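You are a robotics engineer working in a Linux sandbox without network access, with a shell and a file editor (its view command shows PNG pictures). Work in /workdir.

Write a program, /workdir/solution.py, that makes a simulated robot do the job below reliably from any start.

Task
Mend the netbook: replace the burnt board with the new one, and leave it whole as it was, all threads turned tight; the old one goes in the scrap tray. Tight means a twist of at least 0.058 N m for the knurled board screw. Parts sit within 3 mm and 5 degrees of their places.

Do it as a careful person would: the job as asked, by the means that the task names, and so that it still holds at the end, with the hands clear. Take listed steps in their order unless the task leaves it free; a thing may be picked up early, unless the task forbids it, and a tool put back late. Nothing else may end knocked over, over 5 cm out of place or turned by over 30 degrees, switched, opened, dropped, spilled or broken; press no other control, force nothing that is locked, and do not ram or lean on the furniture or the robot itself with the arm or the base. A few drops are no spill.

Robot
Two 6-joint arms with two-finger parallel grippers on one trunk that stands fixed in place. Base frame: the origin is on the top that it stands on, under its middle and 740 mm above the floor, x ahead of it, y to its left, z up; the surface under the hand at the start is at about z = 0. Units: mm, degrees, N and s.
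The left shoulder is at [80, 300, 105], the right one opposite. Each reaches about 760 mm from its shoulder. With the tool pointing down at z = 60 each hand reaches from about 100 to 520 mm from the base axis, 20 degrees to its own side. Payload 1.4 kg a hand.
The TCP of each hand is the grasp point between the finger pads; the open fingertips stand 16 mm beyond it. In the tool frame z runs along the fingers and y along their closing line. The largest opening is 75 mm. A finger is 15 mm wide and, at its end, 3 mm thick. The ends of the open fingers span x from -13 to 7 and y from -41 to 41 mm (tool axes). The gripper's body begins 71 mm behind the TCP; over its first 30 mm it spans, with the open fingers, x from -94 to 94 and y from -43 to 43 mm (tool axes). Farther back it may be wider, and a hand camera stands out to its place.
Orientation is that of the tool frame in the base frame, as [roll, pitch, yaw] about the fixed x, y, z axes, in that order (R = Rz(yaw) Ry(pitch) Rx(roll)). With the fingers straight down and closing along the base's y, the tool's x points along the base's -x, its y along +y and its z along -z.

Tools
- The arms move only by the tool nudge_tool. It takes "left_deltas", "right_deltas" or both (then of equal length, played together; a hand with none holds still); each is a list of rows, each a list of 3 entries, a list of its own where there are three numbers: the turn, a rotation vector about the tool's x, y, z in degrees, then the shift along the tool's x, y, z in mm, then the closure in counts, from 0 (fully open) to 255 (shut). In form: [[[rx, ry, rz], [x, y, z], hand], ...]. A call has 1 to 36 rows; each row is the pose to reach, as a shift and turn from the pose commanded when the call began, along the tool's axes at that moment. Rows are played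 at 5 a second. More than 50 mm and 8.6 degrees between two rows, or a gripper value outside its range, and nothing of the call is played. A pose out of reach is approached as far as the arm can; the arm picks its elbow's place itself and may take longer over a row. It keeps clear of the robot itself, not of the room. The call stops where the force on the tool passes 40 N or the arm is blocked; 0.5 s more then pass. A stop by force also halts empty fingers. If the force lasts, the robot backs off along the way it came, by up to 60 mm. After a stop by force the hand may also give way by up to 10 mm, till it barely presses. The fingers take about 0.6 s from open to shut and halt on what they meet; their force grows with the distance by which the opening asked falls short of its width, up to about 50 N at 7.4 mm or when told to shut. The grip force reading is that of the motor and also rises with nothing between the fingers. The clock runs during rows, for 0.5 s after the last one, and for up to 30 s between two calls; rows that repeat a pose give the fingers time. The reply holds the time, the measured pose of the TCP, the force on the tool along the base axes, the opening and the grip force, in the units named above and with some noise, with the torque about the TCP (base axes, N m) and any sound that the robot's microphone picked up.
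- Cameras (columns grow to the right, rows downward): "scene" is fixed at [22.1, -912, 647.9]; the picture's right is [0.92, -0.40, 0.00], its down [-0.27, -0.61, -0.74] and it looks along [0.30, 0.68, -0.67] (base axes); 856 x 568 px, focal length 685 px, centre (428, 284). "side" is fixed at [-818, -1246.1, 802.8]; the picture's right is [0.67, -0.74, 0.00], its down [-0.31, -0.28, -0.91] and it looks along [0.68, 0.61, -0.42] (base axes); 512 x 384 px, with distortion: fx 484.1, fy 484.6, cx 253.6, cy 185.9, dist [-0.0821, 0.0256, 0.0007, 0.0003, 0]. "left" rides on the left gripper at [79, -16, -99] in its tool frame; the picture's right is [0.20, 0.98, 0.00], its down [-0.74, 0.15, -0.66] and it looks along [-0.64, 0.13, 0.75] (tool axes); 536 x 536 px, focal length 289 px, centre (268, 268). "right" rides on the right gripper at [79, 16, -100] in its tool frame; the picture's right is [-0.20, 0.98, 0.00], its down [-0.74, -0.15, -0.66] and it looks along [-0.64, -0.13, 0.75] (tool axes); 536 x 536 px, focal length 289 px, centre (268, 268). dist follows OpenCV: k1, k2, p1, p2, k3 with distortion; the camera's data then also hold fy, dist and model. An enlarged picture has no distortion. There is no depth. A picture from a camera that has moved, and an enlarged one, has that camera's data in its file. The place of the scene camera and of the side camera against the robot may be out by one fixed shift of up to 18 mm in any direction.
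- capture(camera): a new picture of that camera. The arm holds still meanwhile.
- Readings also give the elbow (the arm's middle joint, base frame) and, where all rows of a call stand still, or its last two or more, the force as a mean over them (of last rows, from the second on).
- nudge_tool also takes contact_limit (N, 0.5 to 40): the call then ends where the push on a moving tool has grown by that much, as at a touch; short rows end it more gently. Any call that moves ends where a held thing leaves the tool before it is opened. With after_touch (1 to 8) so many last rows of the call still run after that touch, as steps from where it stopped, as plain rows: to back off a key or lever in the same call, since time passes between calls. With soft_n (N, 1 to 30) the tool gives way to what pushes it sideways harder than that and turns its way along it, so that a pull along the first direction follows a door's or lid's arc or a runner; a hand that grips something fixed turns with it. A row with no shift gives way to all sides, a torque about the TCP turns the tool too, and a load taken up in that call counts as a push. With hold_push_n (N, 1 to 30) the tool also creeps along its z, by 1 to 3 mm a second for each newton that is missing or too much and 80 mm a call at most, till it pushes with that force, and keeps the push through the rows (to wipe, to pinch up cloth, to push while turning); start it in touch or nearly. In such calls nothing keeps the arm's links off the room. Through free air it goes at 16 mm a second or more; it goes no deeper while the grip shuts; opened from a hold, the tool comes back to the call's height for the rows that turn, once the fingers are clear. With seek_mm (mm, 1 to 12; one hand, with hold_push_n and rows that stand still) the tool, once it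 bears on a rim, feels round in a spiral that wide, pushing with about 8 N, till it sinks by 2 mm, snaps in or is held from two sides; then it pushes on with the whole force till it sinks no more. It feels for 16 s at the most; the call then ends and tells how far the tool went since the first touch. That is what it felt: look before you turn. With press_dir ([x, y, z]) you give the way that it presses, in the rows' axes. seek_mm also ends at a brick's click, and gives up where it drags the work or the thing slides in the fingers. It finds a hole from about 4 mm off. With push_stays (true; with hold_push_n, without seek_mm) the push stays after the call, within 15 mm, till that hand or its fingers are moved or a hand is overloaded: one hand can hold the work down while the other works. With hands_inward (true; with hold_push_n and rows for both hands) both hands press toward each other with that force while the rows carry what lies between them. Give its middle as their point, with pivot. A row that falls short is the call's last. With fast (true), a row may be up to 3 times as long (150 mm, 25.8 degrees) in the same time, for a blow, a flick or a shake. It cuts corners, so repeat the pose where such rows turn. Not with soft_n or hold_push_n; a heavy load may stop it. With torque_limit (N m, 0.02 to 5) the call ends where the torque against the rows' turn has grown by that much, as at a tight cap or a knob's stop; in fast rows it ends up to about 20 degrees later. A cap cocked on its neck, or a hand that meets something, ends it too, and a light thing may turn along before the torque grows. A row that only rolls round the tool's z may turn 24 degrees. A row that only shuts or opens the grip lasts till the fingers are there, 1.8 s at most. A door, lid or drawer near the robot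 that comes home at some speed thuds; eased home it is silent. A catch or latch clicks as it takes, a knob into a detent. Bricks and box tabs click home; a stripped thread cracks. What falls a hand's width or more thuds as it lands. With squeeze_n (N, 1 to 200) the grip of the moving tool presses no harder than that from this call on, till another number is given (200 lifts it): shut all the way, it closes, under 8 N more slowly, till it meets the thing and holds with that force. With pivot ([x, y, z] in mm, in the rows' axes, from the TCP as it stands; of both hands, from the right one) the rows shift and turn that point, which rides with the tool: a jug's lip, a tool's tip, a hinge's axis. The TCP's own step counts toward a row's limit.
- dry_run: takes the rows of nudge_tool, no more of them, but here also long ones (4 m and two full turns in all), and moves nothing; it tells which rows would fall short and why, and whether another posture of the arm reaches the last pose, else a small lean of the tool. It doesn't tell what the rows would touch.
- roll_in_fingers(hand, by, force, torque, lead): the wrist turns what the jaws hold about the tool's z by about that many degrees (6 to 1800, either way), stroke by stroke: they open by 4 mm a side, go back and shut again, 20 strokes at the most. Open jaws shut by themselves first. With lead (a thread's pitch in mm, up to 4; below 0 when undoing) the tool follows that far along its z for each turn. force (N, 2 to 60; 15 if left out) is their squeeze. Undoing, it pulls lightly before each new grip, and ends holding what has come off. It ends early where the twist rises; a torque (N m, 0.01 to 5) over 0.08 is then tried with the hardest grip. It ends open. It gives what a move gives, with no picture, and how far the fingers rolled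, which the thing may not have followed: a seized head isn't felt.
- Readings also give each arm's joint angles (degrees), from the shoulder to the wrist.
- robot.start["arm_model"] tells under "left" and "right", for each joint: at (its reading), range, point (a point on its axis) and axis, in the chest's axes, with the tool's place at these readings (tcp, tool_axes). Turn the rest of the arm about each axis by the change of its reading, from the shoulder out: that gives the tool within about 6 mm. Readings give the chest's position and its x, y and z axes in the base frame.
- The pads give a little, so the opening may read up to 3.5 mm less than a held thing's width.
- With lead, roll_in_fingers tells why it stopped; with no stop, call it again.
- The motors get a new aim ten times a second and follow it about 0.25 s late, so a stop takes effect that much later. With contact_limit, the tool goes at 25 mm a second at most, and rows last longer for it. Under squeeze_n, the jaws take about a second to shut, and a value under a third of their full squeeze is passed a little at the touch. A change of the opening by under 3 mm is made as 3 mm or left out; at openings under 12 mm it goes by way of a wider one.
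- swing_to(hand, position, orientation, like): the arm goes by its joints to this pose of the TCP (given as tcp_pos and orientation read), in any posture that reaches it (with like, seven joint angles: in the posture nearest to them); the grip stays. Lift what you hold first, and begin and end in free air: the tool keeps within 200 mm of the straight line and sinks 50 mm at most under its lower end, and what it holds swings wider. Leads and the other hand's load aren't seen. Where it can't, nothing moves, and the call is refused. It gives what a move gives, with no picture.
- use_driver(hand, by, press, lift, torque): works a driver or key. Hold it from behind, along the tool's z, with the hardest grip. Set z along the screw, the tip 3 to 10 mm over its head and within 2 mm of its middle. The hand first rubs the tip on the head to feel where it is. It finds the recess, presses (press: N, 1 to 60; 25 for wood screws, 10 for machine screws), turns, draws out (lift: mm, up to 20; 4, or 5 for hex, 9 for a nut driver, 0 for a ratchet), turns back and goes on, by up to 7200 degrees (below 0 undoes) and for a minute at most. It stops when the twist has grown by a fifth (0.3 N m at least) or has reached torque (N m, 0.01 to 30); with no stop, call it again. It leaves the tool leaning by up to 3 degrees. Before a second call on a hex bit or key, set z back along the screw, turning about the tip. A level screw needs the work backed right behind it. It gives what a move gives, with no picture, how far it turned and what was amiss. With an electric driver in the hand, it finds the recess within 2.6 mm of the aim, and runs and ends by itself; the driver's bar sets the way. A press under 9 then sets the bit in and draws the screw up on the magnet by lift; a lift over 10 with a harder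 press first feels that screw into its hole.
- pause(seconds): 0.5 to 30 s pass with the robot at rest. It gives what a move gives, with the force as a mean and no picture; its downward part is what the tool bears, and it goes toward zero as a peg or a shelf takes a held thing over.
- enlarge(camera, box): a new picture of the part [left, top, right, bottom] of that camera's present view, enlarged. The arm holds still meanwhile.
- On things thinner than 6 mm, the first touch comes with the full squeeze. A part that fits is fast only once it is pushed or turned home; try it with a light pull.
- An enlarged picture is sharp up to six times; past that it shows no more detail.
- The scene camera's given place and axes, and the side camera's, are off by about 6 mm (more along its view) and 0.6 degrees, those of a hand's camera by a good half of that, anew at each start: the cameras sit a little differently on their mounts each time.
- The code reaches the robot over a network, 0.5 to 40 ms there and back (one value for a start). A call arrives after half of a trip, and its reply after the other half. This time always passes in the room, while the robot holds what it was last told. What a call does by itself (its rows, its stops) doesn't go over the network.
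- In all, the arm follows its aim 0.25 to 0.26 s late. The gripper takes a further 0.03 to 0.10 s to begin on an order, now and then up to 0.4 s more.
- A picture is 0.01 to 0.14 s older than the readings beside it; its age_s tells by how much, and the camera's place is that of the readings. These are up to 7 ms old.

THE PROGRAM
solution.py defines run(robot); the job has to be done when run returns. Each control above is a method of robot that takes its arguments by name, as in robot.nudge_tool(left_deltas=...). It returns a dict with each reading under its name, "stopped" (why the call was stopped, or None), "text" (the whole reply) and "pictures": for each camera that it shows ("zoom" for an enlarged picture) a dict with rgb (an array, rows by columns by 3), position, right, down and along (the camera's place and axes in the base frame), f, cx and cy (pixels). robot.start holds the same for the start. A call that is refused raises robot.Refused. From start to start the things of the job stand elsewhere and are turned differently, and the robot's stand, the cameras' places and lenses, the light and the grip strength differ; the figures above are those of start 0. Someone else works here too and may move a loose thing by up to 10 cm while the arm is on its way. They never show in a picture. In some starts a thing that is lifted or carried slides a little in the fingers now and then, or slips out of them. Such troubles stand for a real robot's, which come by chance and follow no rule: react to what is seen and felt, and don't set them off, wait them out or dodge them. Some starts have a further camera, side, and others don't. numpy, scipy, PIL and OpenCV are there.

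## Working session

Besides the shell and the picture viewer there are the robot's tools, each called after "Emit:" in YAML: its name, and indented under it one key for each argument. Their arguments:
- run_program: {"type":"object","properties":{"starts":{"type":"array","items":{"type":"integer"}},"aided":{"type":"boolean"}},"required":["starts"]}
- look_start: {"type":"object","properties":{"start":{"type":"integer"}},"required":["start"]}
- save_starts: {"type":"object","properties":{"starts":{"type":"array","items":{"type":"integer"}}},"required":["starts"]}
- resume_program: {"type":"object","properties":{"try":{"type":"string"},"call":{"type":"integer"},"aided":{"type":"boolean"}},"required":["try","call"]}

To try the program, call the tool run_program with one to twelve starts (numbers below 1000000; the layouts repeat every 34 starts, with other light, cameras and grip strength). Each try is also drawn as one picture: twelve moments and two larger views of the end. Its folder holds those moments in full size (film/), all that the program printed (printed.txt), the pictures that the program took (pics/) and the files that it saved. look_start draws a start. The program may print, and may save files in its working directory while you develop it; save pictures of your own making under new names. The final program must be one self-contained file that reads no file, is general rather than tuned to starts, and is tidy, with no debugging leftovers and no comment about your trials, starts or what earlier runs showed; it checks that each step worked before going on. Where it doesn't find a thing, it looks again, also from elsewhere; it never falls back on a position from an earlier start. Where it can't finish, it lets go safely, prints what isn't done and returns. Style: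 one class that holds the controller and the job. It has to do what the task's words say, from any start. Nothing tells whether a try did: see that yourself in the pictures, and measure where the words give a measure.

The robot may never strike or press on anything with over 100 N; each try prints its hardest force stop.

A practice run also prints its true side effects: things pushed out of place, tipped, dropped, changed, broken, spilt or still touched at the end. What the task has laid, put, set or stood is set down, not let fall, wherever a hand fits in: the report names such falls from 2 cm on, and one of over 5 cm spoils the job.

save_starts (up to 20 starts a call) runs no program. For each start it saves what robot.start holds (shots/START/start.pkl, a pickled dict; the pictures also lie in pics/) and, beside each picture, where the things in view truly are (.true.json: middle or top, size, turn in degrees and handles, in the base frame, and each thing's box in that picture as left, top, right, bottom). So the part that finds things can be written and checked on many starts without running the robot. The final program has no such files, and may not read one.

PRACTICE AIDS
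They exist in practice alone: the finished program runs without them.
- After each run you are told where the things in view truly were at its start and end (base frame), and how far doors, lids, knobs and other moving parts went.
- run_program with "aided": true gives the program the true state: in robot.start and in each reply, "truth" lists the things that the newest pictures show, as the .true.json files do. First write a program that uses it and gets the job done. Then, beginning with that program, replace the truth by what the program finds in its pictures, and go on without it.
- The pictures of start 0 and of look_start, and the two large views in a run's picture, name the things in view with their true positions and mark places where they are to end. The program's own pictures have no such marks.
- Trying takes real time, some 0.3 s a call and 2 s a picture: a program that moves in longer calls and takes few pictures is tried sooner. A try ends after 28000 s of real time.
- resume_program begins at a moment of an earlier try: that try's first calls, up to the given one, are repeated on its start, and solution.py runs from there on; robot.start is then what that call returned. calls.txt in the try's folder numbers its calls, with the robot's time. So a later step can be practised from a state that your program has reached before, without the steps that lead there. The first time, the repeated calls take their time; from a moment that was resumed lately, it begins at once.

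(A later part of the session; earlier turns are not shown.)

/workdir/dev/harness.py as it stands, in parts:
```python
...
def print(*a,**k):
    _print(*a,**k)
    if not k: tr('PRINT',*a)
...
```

Emit:
run_program:
  starts: [240,243,246,247,249,251,253,254,256,257,258,260]

```text
start 240: the program ran to its end; ended at 1153 s after 1089 calls; force stops 0; side effects: none; picture: runs/030_start240/film.png
truly, at the start (base frame, mm): new board middle [446.0, -6.0, 16.0], turned 157.0 degrees; knurled board screw middle [353.0, -217.0, 19.0], turned -90.0 degrees; knurled board screw middle [286.0, -217.0, 19.0], turned -90.0 degrees; knurled board screw middle [286.0, -322.0, 19.0], turned -90.0 degrees; netbook cooler middle [332.0, -353.0, 20.0], turned -90.0 degrees; netbook battery middle [239.0, -307.0, 18.0], turned -90.0 degrees; burnt board middle [316.0, -269.0, 21.0], turned -90.0 degrees; scrap top [351.0, -561.0, 4.0], turned -88.0 degrees; wiring chart middle [553.0, 325.0, 133.0], turned -90.0 degrees; netbook leaflet middle [540.0, -382.0, 133.0], turned -91.0 degrees; red power plug middle [242.0, 173.0, 6.0], turned 180.0 degrees; yellow network plug middle [277.0, 117.0, 7.0], turned 180.0 degrees; foam pad middle [444.0, -59.0, 5.0], turned -94.0 degrees; black power plug middle [172.0, 168.0, 6.0], turned 180.0 degrees; scrap tray middle [351.0, -561.0, 13.0], turned -88.0 degrees; green data plug middle [207.0, 113.0, 5.0], turned 180.0 degrees
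truly, at the end (base frame, mm): new board middle [316.0, -269.0, 21.0], turned -90.0 degrees; knurled board screw middle [353.0, -217.0, 19.0], turned -172.0 degrees; knurled board screw middle [286.0, -218.0, 19.0], turned -166.0 degrees; knurled board screw middle [286.0, -321.0, 19.0], turned -168.0 degrees; netbook cooler middle [332.0, -353.0, 20.0], turned -90.0 degrees; netbook battery middle [238.0, -308.0, 18.0], turned -90.0 degrees; burnt board middle [351.0, -562.0, 10.0], turned -88.0 degrees; scrap top [351.0, -561.0, 4.0], turned -88.0 degrees; wiring chart middle [553.0, 325.0, 133.0], turned -90.0 degrees; red power plug middle [242.0, 173.0, 6.0], turned 180.0 degrees; yellow network plug middle [277.0, 117.0, 7.0], turned 180.0 degrees; netbook leaflet middle [540.0, -382.0, 133.0], turned -91.0 degrees; scrap tray middle [351.0, -561.0, 13.0], turned -88.0 degrees; black power plug middle [172.0, 168.0, 6.0], turned 180.0 degrees; green data plug middle [207.0, 113.0, 5.0], turned 180.0 degrees; foam pad middle [444.0, -59.0, 5.0], turned -94.0 degrees
mended; twists [0.11, 0.119, 0.112]
real time 1019 cpu 67

start 243: the program ran to its end; ended at 1105 s after 988 calls; force stops 0; side effects: none; picture: runs/030_start243/film.png
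truly, at the start (base frame, mm): new board middle [353.0, -129.0, 18.0], turned -141.0 degrees; knurled board screw middle [403.0, -267.0, 19.0], turned -90.0 degrees; knurled board screw middle [336.0, -267.0, 19.0], turned -90.0 degrees; knurled board screw middle [336.0, -372.0, 19.0], turned -90.0 degrees; netbook cooler middle [382.0, -403.0, 20.0], turned -90.0 degrees; netbook battery middle [289.0, -357.0, 18.0], turned -90.0 degrees; burnt board middle [366.0, -319.0, 21.0], turned -90.0 degrees; scrap top [338.0, -627.0, 4.0], turned -96.0 degrees; wiring chart middle [603.0, 275.0, 133.0], turned -90.0 degrees; netbook leaflet middle [603.0, -320.0, 133.0], turned -90.0 degrees; red power plug middle [292.0, 123.0, 6.0], turned 180.0 degrees; foam pad middle [376.0, -83.0, 5.0], turned -90.0 degrees; black power plug middle [222.0, 118.0, 6.0], turned 180.0 degrees; green data plug middle [257.0, 63.0, 5.0], turned 180.0 degrees; blue data plug middle [187.0, 73.0, 5.0], turned 180.0 degrees; scrap tray middle [338.0, -627.0, 13.0], turned -96.0 degrees
truly, at the end (base frame, mm): new board middle [366.0, -319.0, 21.0], turned -90.0 degrees; knurled board screw middle [403.0, -267.0, 19.0], turned -172.0 degrees; knurled board screw middle [336.0, -267.0, 19.0], turned -180.0 degrees; knurled board screw middle [336.0, -372.0, 19.0], turned -174.0 degrees; netbook cooler middle [382.0, -403.0, 20.0], turned -90.0 degrees; netbook battery middle [289.0, -358.0, 18.0], turned -90.0 degrees; burnt board middle [340.0, -627.0, 10.0], turned -96.0 degrees; scrap top [338.0, -627.0, 4.0], turned -96.0 degrees; wiring chart middle [603.0, 275.0, 133.0], turned -90.0 degrees; red power plug middle [292.0, 123.0, 6.0], turned 180.0 degrees; netbook leaflet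 middle [603.0, -320.0, 133.0], turned -90.0 degrees; black power plug middle [222.0, 118.0, 6.0], turned 180.0 degrees; scrap tray middle [338.0, -627.0, 13.0], turned -96.0 degrees; green data plug middle [257.0, 63.0, 5.0], turned 180.0 degrees; foam pad middle [376.0, -83.0, 5.0], turned -90.0 degrees; blue data plug middle [187.0, 73.0, 5.0], turned 180.0 degrees
mended; twists [0.135, 0.098, 0.109]
real time 937 cpu 60

start 246: the program ran to its end; ended at 146 s after 238 calls; force stops 0; side effects: none; picture: runs/030_start246/film.png
truly, at the start (base frame, mm): new board middle [204.0, -110.0, 18.0], turned 131.0 degrees; knurled board screw middle [303.0, -267.0, 19.0], turned -90.0 degrees; knurled board screw middle [236.0, -267.0, 19.0], turned -90.0 degrees; knurled board screw middle [236.0, -372.0, 19.0], turned -90.0 degrees; netbook cooler middle [282.0, -403.0, 20.0], turned -90.0 degrees; netbook battery middle [189.0, -357.0, 18.0], turned -90.0 degrees; burnt board middle [266.0, -319.0, 21.0], turned -90.0 degrees; scrap top [237.0, -627.0, 4.0], turned -96.0 degrees; wiring chart middle [503.0, 275.0, 133.0], turned -90.0 degrees; scrap tray middle [237.0, -627.0, 13.0], turned -96.0 degrees; red power plug middle [192.0, 123.0, 6.0], turned 180.0 degrees; yellow network plug middle [227.0, 67.0, 7.0], turned 180.0 degrees; netbook leaflet middle [494.0, -429.0, 133.0], turned -88.0 degrees; black power plug middle [122.0, 118.0, 6.0], turned 180.0 degrees; green data plug middle [157.0, 63.0, 5.0], turned 180.0 degrees; blue data plug middle [87.0, 73.0, 5.0], turned 180.0 degrees
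truly, at the end (base frame, mm): new board middle [-93.0, -572.0, 6.0], turned 150.0 degrees; knurled board screw middle [303.0, -267.0, 19.0], turned -90.0 degrees; knurled board screw middle [236.0, -267.0, 19.0], turned -90.0 degrees; knurled board screw middle [236.0, -372.0, 19.0], turned -90.0 degrees; netbook cooler middle [282.0, -403.0, 20.0], turned -90.0 degrees; netbook battery middle [36.0, -678.0, 8.0], turned 147.0 degrees; burnt board middle [266.0, -319.0, 21.0], turned -90.0 degrees; scrap top [237.0, -627.0, 4.0], turned -96.0 degrees; wiring chart middle [503.0, 275.0, 133.0], turned -90.0 degrees; scrap tray middle [237.0, -627.0, 13.0], turned -96.0 degrees; red power plug middle [192.0, 123.0, 6.0], turned 180.0 degrees; yellow network plug middle [227.0, 67.0, 7.0], turned 180.0 degrees; black power plug middle [122.0, 118.0, 6.0], turned 180.0 degrees; green data plug middle [157.0, 63.0, 5.0], turned 180.0 degrees; blue data plug middle [87.0, 73.0, 5.0], turned 180.0 degrees; foam pad middle [306.0, -101.0, 5.0], turned -85.0 degrees
Trouble in taking the cooler off: the cooler is out of reach.
Trouble in taking the cooler off: the cooler is out of reach.
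Trouble in taking the cooler off: the cooler is out of reach.
Trouble in taking the cooler off: the cooler is out of reach.
Trouble in taking the cooler off: the cooler is out of reach.
Trouble in taking the cooler off: the cooler is out of reach.
GAVE UP at taking the cooler off
real time 201 cpu 23

start 247: the program ran to its end; ended at 1111 s after 1059 calls; force stops 0; side effects: none; picture: runs/030_start247/film.png
truly, at the start (base frame, mm): new board middle [471.0, -37.0, 16.0], turned 12.0 degrees; knurled board screw middle [403.0, -217.0, 19.0], turned -90.0 degrees; knurled board screw middle [336.0, -217.0, 19.0], turned -90.0 degrees; knurled board screw middle [336.0, -322.0, 19.0], turned -90.0 degrees; netbook cooler middle [382.0, -353.0, 20.0], turned -90.0 degrees; netbook battery middle [289.0, -307.0, 18.0], turned -90.0 degrees; burnt board middle [366.0, -269.0, 21.0], turned -90.0 degrees; scrap top [312.0, -563.0, 4.0], turned -98.0 degrees; wiring chart middle [603.0, 325.0, 133.0], turned -90.0 degrees; netbook leaflet middle [582.0, -388.0, 133.0], turned -89.0 degrees; red power plug middle [292.0, 173.0, 6.0], turned 180.0 degrees; black power plug middle [222.0, 168.0, 6.0], turned 180.0 degrees; foam pad middle [419.0, -75.0, 5.0], turned -108.0 degrees; green data plug middle [257.0, 113.0, 5.0], turned 180.0 degrees; blue data plug middle [187.0, 123.0, 5.0], turned 180.0 degrees; scrap tray middle [312.0, -563.0, 13.0], turned -98.0 degrees
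truly, at the end (base frame, mm): new board middle [366.0, -269.0, 21.0], turned -90.0 degrees; knurled board screw middle [403.0, -218.0, 19.0], turned -176.0 degrees; knurled board screw middle [336.0, -218.0, 19.0], turned -175.0 degrees; knurled board screw middle [336.0, -322.0, 19.0], turned -175.0 degrees; netbook cooler middle [382.0, -353.0, 20.0], turned -90.0 degrees; netbook battery middle [288.0, -307.0, 18.0], turned -90.0 degrees; burnt board middle [314.0, -565.0, 10.0], turned -98.0 degrees; scrap top [312.0, -563.0, 4.0], turned -98.0 degrees; wiring chart middle [603.0, 325.0, 133.0], turned -90.0 degrees; red power plug middle [292.0, 173.0, 6.0], turned 180.0 degrees; black power plug middle [222.0, 168.0, 6.0], turned 180.0 degrees; netbook leaflet middle [582.0, -388.0, 133.0], turned -89.0 degrees; green data plug middle [257.0, 113.0, 5.0], turned 180.0 degrees; scrap tray middle [312.0, -563.0, 13.0], turned -98.0 degrees; foam pad middle [419.0, -75.0, 5.0], turned -108.0 degrees; blue data plug middle [187.0, 123.0, 5.0], turned 180.0 degrees
Trouble in setting the second screw: the hand does not come to rest at its aim.
mended; twists [0.094, 0.116, 0.094]
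real time 989 cpu 64

start 249: the program ran to its end; ended at 1108 s after 993 calls; force stops 0; side effects: none; picture: runs/030_start249/film.png
truly, at the start (base frame, mm): new board middle [470.0, 31.0, 16.0], turned 133.0 degrees; knurled board screw middle [403.0, -167.0, 19.0], turned -90.0 degrees; knurled board screw middle [336.0, -167.0, 19.0], turned -90.0 degrees; knurled board screw middle [336.0, -272.0, 19.0], turned -90.0 degrees; netbook cooler middle [382.0, -303.0, 20.0], turned -90.0 degrees; netbook battery middle [289.0, -257.0, 18.0], turned -90.0 degrees; burnt board middle [366.0, -219.0, 21.0], turned -90.0 degrees; scrap top [370.0, -529.0, 4.0], turned -100.0 degrees; red power plug middle [292.0, 223.0, 6.0], turned 180.0 degrees; yellow network plug middle [327.0, 167.0, 7.0], turned 180.0 degrees; netbook leaflet middle [596.0, -342.0, 133.0], turned -89.0 degrees; wiring chart middle [603.0, 375.0, 133.0], turned -90.0 degrees; black power plug middle [222.0, 218.0, 6.0], turned 180.0 degrees; green data plug middle [257.0, 163.0, 5.0], turned 180.0 degrees; scrap tray middle [370.0, -529.0, 13.0], turned -100.0 degrees; blue data plug middle [187.0, 173.0, 5.0], turned 180.0 degrees
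truly, at the end (base frame, mm): new board middle [366.0, -219.0, 21.0], turned -90.0 degrees; knurled board screw middle [403.0, -167.0, 19.0], turned -170.0 degrees; knurled board screw middle [336.0, -167.0, 19.0], turned -169.0 degrees; knurled board screw middle [336.0, -272.0, 19.0], turned -167.0 degrees; netbook cooler middle [382.0, -303.0, 20.0], turned -90.0 degrees; netbook battery middle [288.0, -257.0, 18.0], turned -90.0 degrees; burnt board middle [372.0, -533.0, 10.0], turned 80.0 degrees; scrap top [370.0, -529.0, 4.0], turned -100.0 degrees; red power plug middle [292.0, 223.0, 6.0], turned 180.0 degrees; yellow network plug middle [327.0, 167.0, 7.0], turned 180.0 degrees; wiring chart middle [603.0, 375.0, 133.0], turned -90.0 degrees; black power plug middle [222.0, 218.0, 6.0], turned 180.0 degrees; green data plug middle [257.0, 163.0, 5.0], turned 180.0 degrees; blue data plug middle [187.0, 173.0, 5.0], turned 180.0 degrees; netbook leaflet middle [596.0, -342.0, 133.0], turned -89.0 degrees; foam pad middle [451.0, -22.0, 5.0], turned -91.0 degrees
mended; twists [0.116, 0.104, 0.113]
real time 987 cpu 78

start 251: the program ran to its end; ended at 1073 s after 999 calls; force stops 0; side effects: none; picture: runs/030_start251/film.png
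truly, at the start (base frame, mm): new board middle [345.0, 50.0, 17.0], turned -16.0 degrees; knurled board screw middle [403.0, -167.0, 19.0], turned -90.0 degrees; knurled board screw middle [336.0, -167.0, 19.0], turned -90.0 degrees; knurled board screw middle [336.0, -272.0, 19.0], turned -90.0 degrees; netbook cooler middle [382.0, -303.0, 20.0], turned -90.0 degrees; netbook battery middle [289.0, -257.0, 18.0], turned -90.0 degrees; burnt board middle [366.0, -219.0, 21.0], turned -90.0 degrees; scrap top [352.0, -520.0, 4.0], turned -87.0 degrees; red power plug middle [292.0, 223.0, 6.0], turned 180.0 degrees; yellow network plug middle [327.0, 167.0, 7.0], turned 180.0 degrees; netbook leaflet middle [588.0, -276.0, 133.0], turned -88.0 degrees; wiring chart middle [603.0, 375.0, 133.0], turned -90.0 degrees; black power plug middle [222.0, 218.0, 6.0], turned 180.0 degrees; green data plug middle [257.0, 163.0, 5.0], turned 180.0 degrees; scrap tray middle [352.0, -520.0, 13.0], turned -87.0 degrees; blue data plug middle [187.0, 173.0, 5.0], turned 180.0 degrees
truly, at the end (base frame, mm): new board middle [366.0, -220.0, 21.0], turned -90.0 degrees; knurled board screw middle [403.0, -167.0, 19.0], turned -178.0 degrees; knurled board screw middle [336.0, -167.0, 19.0], turned -166.0 degrees; knurled board screw middle [336.0, -272.0, 19.0], turned -174.0 degrees; netbook cooler middle [382.0, -303.0, 20.0], turned -90.0 degrees; netbook battery middle [288.0, -258.0, 18.0], turned -90.0 degrees; burnt board middle [353.0, -522.0, 10.0], turned -87.0 degrees; scrap top [352.0, -520.0, 4.0], turned -87.0 degrees; red power plug middle [292.0, 223.0, 6.0], turned 180.0 degrees; yellow network plug middle [327.0, 167.0, 7.0], turned 180.0 degrees;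 wiring chart middle [603.0, 375.0, 133.0], turned -90.0 degrees; black power plug middle [222.0, 218.0, 6.0], turned 180.0 degrees; green data plug middle [257.0, 163.0, 5.0], turned 180.0 degrees; netbook leaflet middle [588.0, -276.0, 133.0], turned -88.0 degrees; blue data plug middle [187.0, 173.0, 5.0], turned 180.0 degrees; foam pad middle [387.0, -6.0, 5.0], turned -90.0 degrees
mended; twists [0.13, 0.1, 0.096]
real time 927 cpu 63

start 253: the program ran to its end; ended at 1319 s after 1123 calls; force stops 0; side effects: none; picture: runs/030_start253/film.png
truly, at the start (base frame, mm): new board middle [493.0, 21.0, 6.0], turned 121.0 degrees; knurled board screw middle [353.0, -167.0, 19.0], turned -90.0 degrees; knurled board screw middle [286.0, -167.0, 19.0], turned -90.0 degrees; knurled board screw middle [286.0, -272.0, 19.0], turned -90.0 degrees; netbook cooler middle [332.0, -303.0, 20.0], turned -90.0 degrees; netbook battery middle [239.0, -257.0, 18.0], turned -90.0 degrees; burnt board middle [316.0, -219.0, 21.0], turned -90.0 degrees; scrap top [338.0, -534.0, 4.0], turned -96.0 degrees; netbook leaflet middle [549.0, -291.0, 133.0], turned -89.0 degrees; wiring chart middle [553.0, 375.0, 133.0], turned -90.0 degrees; red power plug middle [242.0, 223.0, 6.0], turned 180.0 degrees; yellow network plug middle [277.0, 167.0, 7.0], turned 180.0 degrees; green data plug middle [207.0, 163.0, 5.0], turned 180.0 degrees; black power plug middle [172.0, 218.0, 6.0], turned 180.0 degrees; scrap tray middle [338.0, -534.0, 13.0], turned -96.0 degrees; blue data plug middle [137.0, 173.0, 5.0], turned 180.0 degrees
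truly, at the end (base frame, mm): new board middle [316.0, -220.0, 21.0], turned -90.0 degrees; knurled board screw middle [353.0, -168.0, 19.0], turned -168.0 degrees; knurled board screw middle [286.0, -167.0, 19.0], turned -177.0 degrees; knurled board screw middle [286.0, -272.0, 19.0], turned -172.0 degrees; netbook cooler middle [332.0, -303.0, 20.0], turned -90.0 degrees; netbook battery middle [238.0, -257.0, 18.0], turned -90.0 degrees; burnt board middle [339.0, -536.0, 10.0], turned -96.0 degrees; scrap top [338.0, -534.0, 4.0], turned -96.0 degrees; wiring chart middle [553.0, 375.0, 133.0], turned -90.0 degrees; red power plug middle [242.0, 223.0, 6.0], turned 180.0 degrees; yellow network plug middle [277.0, 167.0, 7.0], turned 180.0 degrees; netbook leaflet middle [549.0, -291.0, 133.0], turned -89.0 degrees; green data plug middle [207.0, 163.0, 5.0], turned 180.0 degrees; black power plug middle [172.0, 218.0, 6.0], turned 180.0 degrees; foam pad middle [337.0, -5.0, 5.0], turned -90.0 degrees; scrap tray middle [338.0, -534.0, 13.0], turned -96.0 degrees
mended; twists [0.104, 0.109, 0.093]
real time 1152 cpu 130

start 254: the program ran to its end; ended at 1086 s after 975 calls; force stops 0; side effects: none; picture: runs/030_start254/film.png
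truly, at the start (base frame, mm): new board middle [322.0, 43.0, 18.0], turned 66.0 degrees; knurled board screw middle [403.0, -167.0, 19.0], turned -90.0 degrees; knurled board screw middle [336.0, -167.0, 19.0], turned -90.0 degrees; knurled board screw middle [336.0, -272.0, 19.0], turned -90.0 degrees; netbook cooler middle [382.0, -303.0, 20.0], turned -90.0 degrees; netbook battery middle [289.0, -257.0, 18.0], turned -90.0 degrees; burnt board middle [366.0, -219.0, 21.0], turned -90.0 degrees; scrap top [396.0, -514.0, 4.0], turned -87.0 degrees; red power plug middle [292.0, 223.0, 6.0], turned 180.0 degrees; yellow network plug middle [327.0, 167.0, 7.0], turned 180.0 degrees; netbook leaflet middle [597.0, -250.0, 133.0], turned -87.0 degrees; wiring chart middle [603.0, 375.0, 133.0], turned -90.0 degrees; black power plug middle [222.0, 218.0, 6.0], turned 180.0 degrees; green data plug middle [257.0, 163.0, 5.0], turned 180.0 degrees; scrap tray middle [396.0, -514.0, 13.0], turned -87.0 degrees; blue data plug middle [187.0, 173.0, 5.0], turned 180.0 degrees
truly, at the end (base frame, mm): new board middle [367.0, -219.0, 21.0], turned -90.0 degrees; knurled board screw middle [403.0, -168.0, 19.0], turned -173.0 degrees; knurled board screw middle [336.0, -168.0, 19.0], turned -174.0 degrees; knurled board screw middle [336.0, -271.0, 19.0], turned -166.0 degrees; netbook cooler middle [382.0, -303.0, 20.0], turned -90.0 degrees; netbook battery middle [289.0, -257.0, 18.0], turned -90.0 degrees; burnt board middle [396.0, -514.0, 10.0], turned -87.0 degrees; scrap top [396.0, -514.0, 4.0], turned -87.0 degrees; red power plug middle [292.0, 223.0, 6.0], turned 180.0 degrees; yellow network plug middle [327.0, 167.0, 7.0], turned 180.0 degrees; wiring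 chart middle [603.0, 375.0, 133.0], turned -90.0 degrees; black power plug middle [222.0, 218.0, 6.0], turned 180.0 degrees; green data plug middle [257.0, 163.0, 5.0], turned 180.0 degrees; netbook leaflet middle [597.0, -250.0, 133.0], turned -87.0 degrees; blue data plug middle [187.0, 173.0, 5.0], turned 180.0 degrees; foam pad middle [387.0, -5.0, 5.0], turned -90.0 degrees
mended; twists [0.093, 0.1, 0.129]
real time 944 cpu 64

start 256: the program ran to its end; ended at 1148 s after 991 calls; force stops 0; side effects: none; picture: runs/030_start256/film.png
truly, at the start (base frame, mm): new board middle [310.0, 38.0, 18.0], turned 35.0 degrees; knurled board screw middle [403.0, -167.0, 19.0], turned -90.0 degrees; knurled board screw middle [336.0, -167.0, 19.0], turned -90.0 degrees; knurled board screw middle [336.0, -272.0, 19.0], turned -90.0 degrees; netbook cooler middle [382.0, -303.0, 20.0], turned -90.0 degrees; netbook battery middle [289.0, -257.0, 18.0], turned -90.0 degrees; burnt board middle [366.0, -219.0, 21.0], turned -90.0 degrees; scrap top [375.0, -516.0, 4.0], turned -95.0 degrees; red power plug middle [292.0, 223.0, 6.0], turned 180.0 degrees; yellow network plug middle [327.0, 167.0, 7.0], turned 180.0 degrees; netbook leaflet middle [587.0, -305.0, 133.0], turned -89.0 degrees; wiring chart middle [603.0, 375.0, 133.0], turned -90.0 degrees; black power plug middle [222.0, 218.0, 6.0], turned 180.0 degrees; green data plug middle [257.0, 163.0, 5.0], turned 180.0 degrees; scrap tray middle [375.0, -516.0, 13.0], turned -95.0 degrees; blue data plug middle [187.0, 173.0, 5.0], turned 180.0 degrees
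truly, at the end (base frame, mm): new board middle [366.0, -219.0, 21.0], turned -90.0 degrees; knurled board screw middle [403.0, -167.0, 19.0], turned -172.0 degrees; knurled board screw middle [336.0, -167.0, 19.0], turned -178.0 degrees; knurled board screw middle [336.0, -272.0, 19.0], turned -180.0 degrees; netbook cooler middle [382.0, -303.0, 20.0], turned -90.0 degrees; netbook battery middle [289.0, -258.0, 18.0], turned -90.0 degrees; burnt board middle [376.0, -518.0, 10.0], turned -95.0 degrees; scrap top [375.0, -516.0, 4.0], turned -95.0 degrees; red power plug middle [292.0, 223.0, 6.0], turned 180.0 degrees; yellow network plug middle [327.0, 167.0, 7.0], turned 180.0 degrees; wiring chart middle [603.0, 375.0, 133.0], turned -90.0 degrees; black power plug middle [222.0, 218.0, 6.0], turned 180.0 degrees; green data plug middle [257.0, 163.0, 5.0], turned 180.0 degrees; netbook leaflet middle [587.0, -305.0, 133.0], turned -89.0 degrees; blue data plug middle [187.0, 173.0, 5.0], turned 180.0 degrees; foam pad middle [390.0, -8.0, 5.0], turned -91.0 degrees
Trouble in taking the battery out: the battery slipped out of the fingers.
mended; twists [0.118, 0.111, 0.107]
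real time 1015 cpu 69

start 257: the program ran to its end; ended at 162 s after 157 calls; force stops 0; side effects: none; picture: runs/030_start257/film.png
truly, at the start (base frame, mm): new board middle [304.0, 10.0, 18.0], turned 20.0 degrees; knurled board screw middle [353.0, -167.0, 19.0], turned -90.0 degrees; knurled board screw middle [286.0, -167.0, 19.0], turned -90.0 degrees; knurled board screw middle [286.0, -272.0, 19.0], turned -90.0 degrees; netbook cooler middle [332.0, -303.0, 20.0], turned -90.0 degrees; netbook battery middle [239.0, -257.0, 18.0], turned -90.0 degrees; burnt board middle [316.0, -219.0, 21.0], turned -90.0 degrees; scrap top [220.0, -520.0, 4.0], turned -85.0 degrees; netbook leaflet middle [542.0, -285.0, 133.0], turned -90.0 degrees; wiring chart middle [553.0, 375.0, 133.0], turned -90.0 degrees; yellow network plug middle [277.0, 167.0, 7.0], turned 180.0 degrees; scrap tray middle [220.0, -520.0, 13.0], turned -85.0 degrees; foam pad middle [334.0, -18.0, 5.0], turned -85.0 degrees
truly, at the end (base frame, mm): new board middle [6.0, -580.0, 6.0], turned -177.0 degrees; knurled board screw middle [353.0, -167.0, 19.0], turned -90.0 degrees; knurled board screw middle [286.0, -167.0, 19.0], turned -90.0 degrees; knurled board screw middle [286.0, -272.0, 19.0], turned -90.0 degrees; netbook cooler middle [332.0, -302.0, 21.0], turned -90.0 degrees; netbook battery middle [155.0, -36.0, 8.0], turned 84.0 degrees; burnt board middle [316.0, -219.0, 21.0], turned -90.0 degrees; scrap top [220.0, -520.0, 4.0], turned -85.0 degrees; wiring chart middle [553.0, 375.0, 133.0], turned -90.0 degrees; netbook leaflet middle [542.0, -285.0, 133.0], turned -90.0 degrees; yellow network plug middle [277.0, 167.0, 7.0], turned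 180.0 degrees; scrap tray middle [220.0, -520.0, 13.0], turned -85.0 degrees; foam pad middle [334.0, -18.0, 5.0], turned -85.0 degrees
Trouble in taking the cooler off: there is no free place for the cooler.
Trouble in taking the cooler off: there is no free place for the cooler.
Trouble in taking the cooler off: there is no free place for the cooler.
Trouble in taking the cooler off: there is no free place for the cooler.
Trouble in taking the cooler off: there is no free place for the cooler.
Trouble in taking the cooler off: there is no free place for the cooler.
GAVE UP at taking the cooler off
real time 191 cpu 24

start 258: the program ran to its end; ended at 1092 s after 998 calls; force stops 0; side effects: none; picture: runs/030_start258/film.png
truly, at the start (base frame, mm): new board middle [348.0, 27.0, 18.0], turned 149.0 degrees; knurled board screw middle [403.0, -167.0, 19.0], turned -90.0 degrees; knurled board screw middle [336.0, -167.0, 19.0], turned -90.0 degrees; knurled board screw middle [336.0, -272.0, 19.0], turned -90.0 degrees; netbook cooler middle [382.0, -303.0, 20.0], turned -90.0 degrees; netbook battery middle [289.0, -257.0, 18.0], turned -90.0 degrees; burnt board middle [366.0, -219.0, 21.0], turned -90.0 degrees; scrap top [366.0, -546.0, 4.0], turned -87.0 degrees; red power plug middle [292.0, 223.0, 6.0], turned 180.0 degrees; yellow network plug middle [327.0, 167.0, 7.0], turned 180.0 degrees; netbook leaflet middle [594.0, -229.0, 133.0], turned -92.0 degrees; wiring chart middle [603.0, 375.0, 133.0], turned -90.0 degrees; black power plug middle [222.0, 218.0, 6.0], turned 180.0 degrees; green data plug middle [257.0, 163.0, 5.0], turned 180.0 degrees; blue data plug middle [187.0, 173.0, 5.0], turned 180.0 degrees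; scrap tray middle [366.0, -546.0, 13.0], turned -87.0 degrees
truly, at the end (base frame, mm): new board middle [366.0, -219.0, 21.0], turned -90.0 degrees; knurled board screw middle [403.0, -167.0, 19.0], turned -172.0 degrees; knurled board screw middle [336.0, -167.0, 19.0], turned -170.0 degrees; knurled board screw middle [336.0, -272.0, 19.0], turned 179.0 degrees; netbook cooler middle [382.0, -303.0, 20.0], turned -90.0 degrees; netbook battery middle [288.0, -258.0, 18.0], turned -90.0 degrees; burnt board middle [366.0, -546.0, 10.0], turned -87.0 degrees; scrap top [366.0, -546.0, 4.0], turned -87.0 degrees; red power plug middle [292.0, 223.0, 6.0], turned 180.0 degrees; yellow network plug middle [327.0, 167.0, 7.0], turned 180.0 degrees; wiring chart middle [603.0, 375.0, 133.0], turned -90.0 degrees; black power plug middle [222.0, 218.0, 6.0], turned 180.0 degrees; green data plug middle [257.0, 163.0, 5.0], turned 180.0 degrees; netbook leaflet middle [594.0, -229.0, 133.0], turned -92.0 degrees; foam pad middle [384.0, -14.0, 5.0], turned -89.0 degrees; blue data plug middle [187.0, 173.0, 5.0], turned 180.0 degrees
mended; twists [0.145, 0.11, 0.122]
real time 948 cpu 63

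start 260: the program ran to its end; ended at 1136 s after 1026 calls; force stops 0; side effects: none; picture: runs/030_start260/film.png
truly, at the start (base frame, mm): new board middle [370.0, -127.0, 17.0], turned 61.0 degrees; knurled board screw middle [403.0, -267.0, 19.0], turned -90.0 degrees; knurled board screw middle [336.0, -267.0, 19.0], turned -90.0 degrees; knurled board screw middle [336.0, -372.0, 19.0], turned -90.0 degrees; netbook cooler middle [382.0, -403.0, 20.0], turned -90.0 degrees; netbook battery middle [289.0, -357.0, 18.0], turned -90.0 degrees; burnt board middle [366.0, -319.0, 21.0], turned -90.0 degrees; scrap top [385.0, -619.0, 4.0], turned -103.0 degrees; netbook leaflet middle [594.0, -294.0, 133.0], turned -93.0 degrees; wiring chart middle [603.0, 275.0, 133.0], turned -90.0 degrees; foam pad middle [394.0, -115.0, 5.0], turned -92.0 degrees; red power plug middle [292.0, 123.0, 6.0], turned 180.0 degrees; yellow network plug middle [327.0, 67.0, 7.0], turned 180.0 degrees; black power plug middle [222.0, 118.0, 6.0], turned 180.0 degrees; green data plug middle [257.0, 63.0, 5.0], turned 180.0 degrees; blue data plug middle [187.0, 73.0, 5.0], turned 180.0 degrees
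truly, at the end (base frame, mm): new board middle [367.0, -319.0, 21.0], turned -90.0 degrees; knurled board screw middle [403.0, -268.0, 19.0], turned -178.0 degrees; knurled board screw middle [336.0, -268.0, 19.0], turned 176.0 degrees; knurled board screw middle [336.0, -372.0, 19.0], turned -176.0 degrees; netbook cooler middle [382.0, -403.0, 20.0], turned -90.0 degrees; netbook battery middle [288.0, -357.0, 18.0], turned -90.0 degrees; burnt board middle [387.0, -620.0, 10.0], turned -103.0 degrees; scrap top [385.0, -619.0, 4.0], turned -103.0 degrees; wiring chart middle [603.0, 275.0, 133.0], turned -90.0 degrees; red power plug middle [292.0, 123.0, 6.0], turned 180.0 degrees; netbook leaflet middle [594.0, -294.0, 133.0], turned -93.0 degrees; yellow network plug middle [327.0, 67.0, 7.0], turned 180.0 degrees; foam pad middle [394.0, -115.0, 5.0], turned -92.0 degrees; scrap tray middle [385.0, -619.0, 13.0], turned -103.0 degrees; black power plug middle [222.0, 118.0, 6.0], turned 180.0 degrees; green data plug middle [257.0, 63.0, 5.0], turned 180.0 degrees
mended; twists [0.166, 0.097, 0.105]
real time 969 cpu 63
```

```bash
cd /workdir; python3 dev/events.py 030; awk '/==== taking the battery/,0' runs/030_start246/trace.txt | cut -c1-420 | sed -n '1,34p'; echo; grep -n 'free_place' runs/030_start257/trace.txt | cut -c1-200; cat dev/showmap.py; ls runs/030_start257/state* runs/030_start246/state*
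```

```text
256 89:OUT battery; 469:slide burnt board 5mm 1deg; 477:moved new board [-273. -318.  -90.]->[-227. -263.  -92.]
70 ==== taking the battery out
73    travel [-55.    4.3  64.6   0.  -90. ] miss [ 0.72 -0.03 -0.45] lag [-0.18  0.05  0.05 -0.18 -0.27  0.06] F [1.7, -1.1, 1.8]
74    refit battery 172/1.00 [ 0.01 -0.08  0.43 -0.11  0.3  -0.14] at [-54.99   9.92  10.43   0.32  -0.13]
76    refit battery 172/1.00 [-0.03 -0.07 -0.52 -0.08 -0.1   0.17] at [-55.02   9.85   9.91   0.27   0.04]
76    line_up calls 1 [ 0.17  0.01 -0.61 -0.12 -0.17  0.08]
78    refit battery 172/1.00 [-0.18 -0.02  0.04 -0.11 -0.2  -0.07] at [-55.2    9.83   9.94   0.31  -0.04]
80    refit battery 172/1.00 [ 0.11 -0.21 -0.05  0.04  0.07  0.1 ] at [-55.08   9.62   9.89   0.28   0.06]
80    line_up calls 3 [-0.05  0.31  0.59 -0.   -0.09  0.1 ]
81    hold battery 47.5 34.3
82 !! pop None
83    refit battery 172/1.00 [-0.04  0.09  0.03 -0.09 -0.21  0.04] at [-54.7    8.85  23.13   0.48  -0.  ]
84    free_place [-189.52 -305.44    0.      0.   -123.  ] 22.7345
85    travel [-194.83 -302.17   64.27    0.19  146.87] miss [ 1.4  -2.32  0.36] lag [ 0.05  0.01 -0.01 -0.44 -0.54  0.46] F [1.1, 4.7, -3.3]
86    refit battery 139/0.81 [ 0.59 -0.14  0.58  0.94 -0.99 -0.11] at [-190.48 -303.03   42.15    1.54 -122.7 ]
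89    press (3, 16) calls 2 [-0.4   0.19 -0.6 ] F [-0.9, 2.4, 7.9] over 3.2 False
93    refit battery 163/0.95 [-1.33  0.49  0.15  0.15 -1.44 -0.39] at [-190.49 -303.13    7.33    1.78 -123.36]
93 ## checkpoint after taking the battery out t 135.7
93 ==== taking the cooler off
94 ?? ['right hand would fall short: row 11 (row 11: joint 6 at its end (1 is at the shoulder); short by 14.0 mm and 211.0 degrees; another posture of the arm reaches the last pose)']
95 ?? ['right hand would fall short: row 11 (row 11: joint 6 at its end (1 is at the shoulder); short by 14.0 mm and 211.0 degrees; another posture of the arm reaches the last pose)']
96 ?? ['right hand would fall short: row 11 (row 11: joint 6 at its end (1 is at the shoulder); short by 14.0 mm and 212.0 degrees; another posture of the arm reaches the last pose)']
97 ?? ['right hand would fall short: row 11 (row 11: joint 6 at its end (1 is at the shoulder); short by 14.0 mm and 212.0 degrees; another posture of the arm reaches the last pose)']
98 ?? ['right hand would fall short: row 11 (row 11: joint 6 at its end (1 is at the shoulder); short by 14.0 mm and 212.0 degrees; another posture of the arm reaches the last pose)']
99 ?? ['right hand would fall short: row 11 (row 11: joint 6 at its end (1 is at the shoulder); short by 14.0 mm and 213.0 degrees; another posture of the arm reaches the last pose)']
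100 ?? ['right hand would fall short: row 11 (row 11: joint 6 at its end (1 is at the shoulder); short by 15.0 mm and 214.0 degrees; another posture of the arm reaches the last pose)']
101 ?? ['right hand would fall short: row 10 (row 10: joint 6 at its end (1 is at the shoulder); short by 16.0 mm and 214.0 degrees; another posture of the arm reaches the last pose)']
102 ?? ['right hand would fall short: row 10 (row 10: joint 6 at its end (1 is at the shoulder); short by 16.0 mm and 214.0 degrees; another posture of the arm reaches the last pose)']
103 ?? ['right hand would fall short: row 10 (row 10: joint 6 at its end (1 is at the shoulder); short by 14.0 mm and 221.0 degrees; another posture of the arm reaches the last pose)']
104 ?? ['right hand would fall short: row 10 (row 10: joint 6 at its end (1 is at the shoulder); short by 13.0 mm and 221.0 degrees; another posture of the arm reaches the last pose)']
105 ?? ['right hand would fall short: row 10 (row 10: joint 6 at its end (1 is at the shoulder); short by 13.0 mm and 213.0 degrees; another posture of the arm reaches the last pose)']
106 ?? ['right hand would fall short: row 11 (row 11: joint 6 at its end (1 is at the shoulder); short by 14.0 mm and 211.0 degrees; another posture of the arm reaches the last pose)']
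107 ?? ['right hand would fall short: row 11 (row 11: joint 6 at its end (1 is at the shoulder); short by 14.0 mm and 211.0 degrees; another posture of the arm reaches the last pose)']
108 ?? ['right hand would fall short: row 11 (row 11: joint 6 at its end (1 is at the shoulder); short by 14.0 mm and 212.0 degrees; another posture of the arm reaches the last pose)']
109 ?? ['right hand would fall short: row 11 (row 11: joint 6 at its end (1 is at the shoulder); short by 14.0 mm and 212.0 degrees; another posture of the arm reaches the last pose)']

54:45    free_place [-278.32 -317.26    0.      0.    -87.  ] 20.375
83:86    free_place [-115.8   231.41    0.      0.    174.  ] 29.086967
105:113    free_place FAILED there is no free place for the cooler []
113:119    free_place FAILED there is no free place for the cooler []
121:125    free_place FAILED there is no free place for the cooler []
129:131    free_place FAILED there is no free place for the cooler []
137:137    free_place FAILED there is no free place for the cooler []
145:143    free_place FAILED there is no free place for the cooler []
exec(open('/workdir/dev/tools.py').read())
def mapimg(S):
    b=S['bare']; im=np.dstack([b*120+40]*3).astype(np.uint8); im=cv2.resize(im,None,fx=3,fy=3,interpolation=cv2.INTER_NEAREST)
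    px=lambda p:(((np.asarray(p)[...,:2]-S['map_middle']+480)/4+.5)*3)[...,::-1].round().astype(np.int32)
    for it in S['parts']+[S['rack'],S['tray']]:
        if it.pose is not None:
            for s in it.solids: cv2.polylines(im,[cv2.convexHull(px(apply(it.pose,s)))],True,(0,255,255),1)
    c=tuple(int(v) for v in px(S['map_middle']))
    for r in (5,170,400): cv2.circle(im,c,int(r*3/4),(255,0,0),1)
    return im[::-1,::-1]
if __name__=='__main__':
    tile([mapimg(pickle.load(open('/workdir/runs/%s.pkl'%a,'rb'))) for a in sys.argv[1:]],2)
runs/030_start246/state_14.pkl
runs/030_start246/state_237.pkl
runs/030_start246/state_238.pkl
runs/030_start246/state_30.pkl
runs/030_start246/state_70.pkl
runs/030_start246/state_93.pkl
runs/030_start257/state_14.pkl
runs/030_start257/state_143.pkl
runs/030_start257/state_157.pkl
runs/030_start257/state_30.pkl
runs/030_start257/state_70.pkl
runs/030_start257/state_96.pkl
```

```bash
cd /workdir; sed -n '20,60p' dev/tools.py | cut -c1-220; python3 dev/showmap.py 030_start257/state_143 030_start246/state_93; sed -n '86,106p' runs/030_start257/trace.txt | cut -c1-300; python3 - <<'E'
import pickle
S=pickle.load(open('/workdir/runs/030_start246/state_93.pkl','rb')); print(S['ranges'],S['joints'])
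L=pickle.load(open('/workdir/runs/030_start246/log.pkl','rb'))
for r in L[93]['args']['right_deltas']: print(r)
E
ls -t view | head -2
```

```text
    for o,T in items:
        rows,px,n,sc=in_sight(v,o,T)
        if not len(px): continue
        off,ok=edge_offsets(v,rows[:,6:9],px,n,np.maximum(.8*sc,1.5)); ok&=abs(off/sc)<1.6*np.maximum(.25,.5/sc)
        for u,k in zip((px+.5)*s,ok): cv2.circle(im,(int(u[0]),int(u[1])),1,(255,255,0) if k else (0,0,255),-1)
    return im
def tile(ims,cols,out='/workdir/view/m1.jpg'):
    ims=list(ims); ims+=[np.zeros_like(ims[0])]*(-len(ims)%cols)
    cv2.imwrite(out,np.vstack([np.hstack(ims[i:i+cols]) for i in range(0,len(ims),cols)]),[cv2.IMWRITE_JPEG_QUALITY,90])
def shape_fit(views,fn,x0,spans=(5,3,2,1,.8),prior=.02):
    """fn(x)->outline with a constant number of rows"""
    x=np.array(x0,float)
    for span in spans:
        O=fn(x); O=np.c_[O,np.arange(len(O))]; M=[]
        for v in views:
            rows,px,n,sc=in_sight(v,O,np.eye(4))
            if len(rows)==0: continue
            off,ok=edge_offsets(v,rows[:,6:9],px,n,np.maximum(span*sc,1.5)); M.append((v,rows[ok,10].astype(int),(px+off[:,None]*n)[ok],n[ok],sc[ok]))
        def res(y):
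            P=fn(y)[:,:3]; return np.concatenate([np.sum((project(v,P[i])[0]-e)*n,1)/sc for v,i,e,n,sc in M]+[(y-x0)*prior])
        s=least_squares(res,x,loss='cauchy',f_scale=span/4); x=s.x
    return x,len(s.fun),float(np.median(abs(s.fun)))
def urect(col,x,y,dx,dy,z,side=ANY,n=20,trim=.08,omit=()):
    O=rectangle(col,0,0,1,1,0,side,trim,(1-2*trim)/n,omit); O[:,:3]=O[:,:3]*[dx,dy,1]+[x,y,z]; return O
def ucirc(col,x,y,r,z,side=ANY):
    O=circle(col,0,0,1,0,side,.3); O[:,:3]=O[:,:3]*r+[x,y,z]; return O
import re
def trace_poses(run,what):
    """(n, pose, hand) for each refit of this thing in a trace"""
    out=[]; hands={}
    for l in open(rundir(run)+'/trace.txt'):
        m=re.match(r'(\d+) +take_bearings .* at \[(.*)\]',l)
        if m: hands[int(m[1])]=np.array(m[2].split(),float)
        m=re.match(r'(\d+) +refit %s .* at \[(.*)\]'%what,l)
        if m: p=np.array(m[2].split(),float); out.append((int(m[1]),flat(*p[:3],p[4]),int(m[1]) not in hands))
    return out
def good_views(run,least=500,lo=0,hi=9999,step=1):
    """views of the netbook with their camera corrected"""
    out=[]; last=None
    for l in open(rundir(run)+'/trace.txt'):
        m=re.match(r'(\d+) +take_bearings (\d+)/\S+ \[.* at \[(.*)\]',l)
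92    press (3, 16) calls 3 [-0.5   0.28 -2.29] F [-1.7, -3.2, 4.6] over 2.8 False
96    refit battery 172/1.00 [-0.59  0.28  0.11  1.2  -0.04  0.06] at [-115.82  232.79    4.74    1.21  173.55]
96 ## checkpoint after taking the battery out t 135.4
96 ==== taking the cooler off
99    travel [ 46.7 -62.   62.1   0.   -0. ] miss [ 1.48  1.01 -1.84] lag [ 0.06  0.28  0.08 -0.51 -0.11  0.33] F [0.8, -0.2, 1.6]
100    refit cooler 312/0.92 [-0.44 -0.34 -0.63 -0.17 -0.32  0.08] at [ 44.56 -62.34  11.37   0.36   0.08]
102    refit cooler 307/0.92 [ 0.08  0.06 -0.42 -0.03 -0.13 -0.06] at [ 44.63 -62.28  10.95   0.49   0.02]
102    line_up calls 1 [ 1.29  0.38 -0.76 -0.12 -0.23 -0.09]
104    refit cooler 291/0.91 [-0.27 -0.13 -0.03 -0.    0.08  0.11] at [ 44.37 -62.41  10.92   0.42   0.13]
104    line_up calls 1 [-0.42  0.57  0.01 -0.11 -0.24 -0.08]
105    hold cooler 51.4 31.3
106 !! pop None
107    refit cooler 262/0.90 [ 0.19  0.55  0.35 -0.15 -0.03  0.04] at [ 45.46 -61.57  24.07   0.53   0.27]
108 ?? ['right hand would fall short: row 11, 12, 13, 14, 15 (row 11: joint 6 at its end (1 is at the shoulder); short by 14.0 mm and 136.0 degrees; another posture of the arm reaches the last pose)']
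109 ?? ['right hand would fall short: row 11, 12, 13, 14, 15 (row 11: joint 6 at its end (1 is at the shoulder); short by 15.0 mm and 137.0 degrees; another posture of the arm reaches the last pose)']
110 ?? ['right hand would fall short: row 11, 12, 13, 14 (row 11: joint 6 at its end (1 is at the shoulder); short by 15.0 mm and 140.0 degrees; another posture of the arm reaches the last pose)']
111 ?? ['right hand would fall short: row 11, 12, 13, 14, 15 (row 11: joint 6 at its end (1 is at the shoulder); short by 14.0 mm and 136.0 degrees; another posture of the arm reaches the last pose)']
112 ?? ['right hand would fall short: row 11, 12, 13, 14 (row 11: joint 6 at its end (1 is at the shoulder); short by 16.0 mm and 140.0 degrees; another posture of the arm reaches the last pose)']
113 ?? ['right hand would fall short: row 11, 12, 13, 14, 15 (row 11: joint 6 at its end (1 is at the shoulder); short by 14.0 mm and 136.0 degrees; another posture of the arm reaches the last pose)']
113    free_place FAILED there is no free place for the cooler []
113 PRINT Trouble in taking the cooler off: there is no free place for the cooler.
[[-148.  173.]
 [ -88.  118.]
 [   2.  175.]
 [ -88.   88.]
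 [   2.  178.]
 [-118.  118.]] [-99.57095608  17.7727473   99.22457537  62.55322447  91.97440995
 109.89907074]
[[0.203, -0.102, 0.098], [0.152, 0.725, -4.793], 63]
[[0.085, 0.109, -19.282], [33.379, -34.09, -6.779], 63]
[[-0.069, 0.287, -38.662], [58.733, -71.054, -8.608], 63]
[[-0.258, 0.431, -58.042], [76.635, -108.233, -10.241], 63]
[[-0.481, 0.539, -77.422], [88.015, -144.009, -11.655], 63]
[[-0.737, 0.608, -96.802], [94.171, -177.212, -12.843], 63]
[[-1.027, 0.632, -116.182], [96.596, -207.205, -13.812], 63]
[[-1.354, 0.606, -135.562], [96.789, -233.903, -14.581], 63]
[[-1.72, 0.52, -154.941], [96.069, -257.725, -15.178], 63]
[[-2.131, 0.362, -174.319], [95.423, -279.495, -15.629], 63]
[[2.228, -0.097, 166.272], [95.394, -300.294, -15.958], 63]
[[2.157, 0.177, 146.89], [96.025, -321.281, -16.18], 63]
[[2.157, 0.177, 146.89], [96.645, -322.063, 17.665], 63]
m1.jpg
a.png
```

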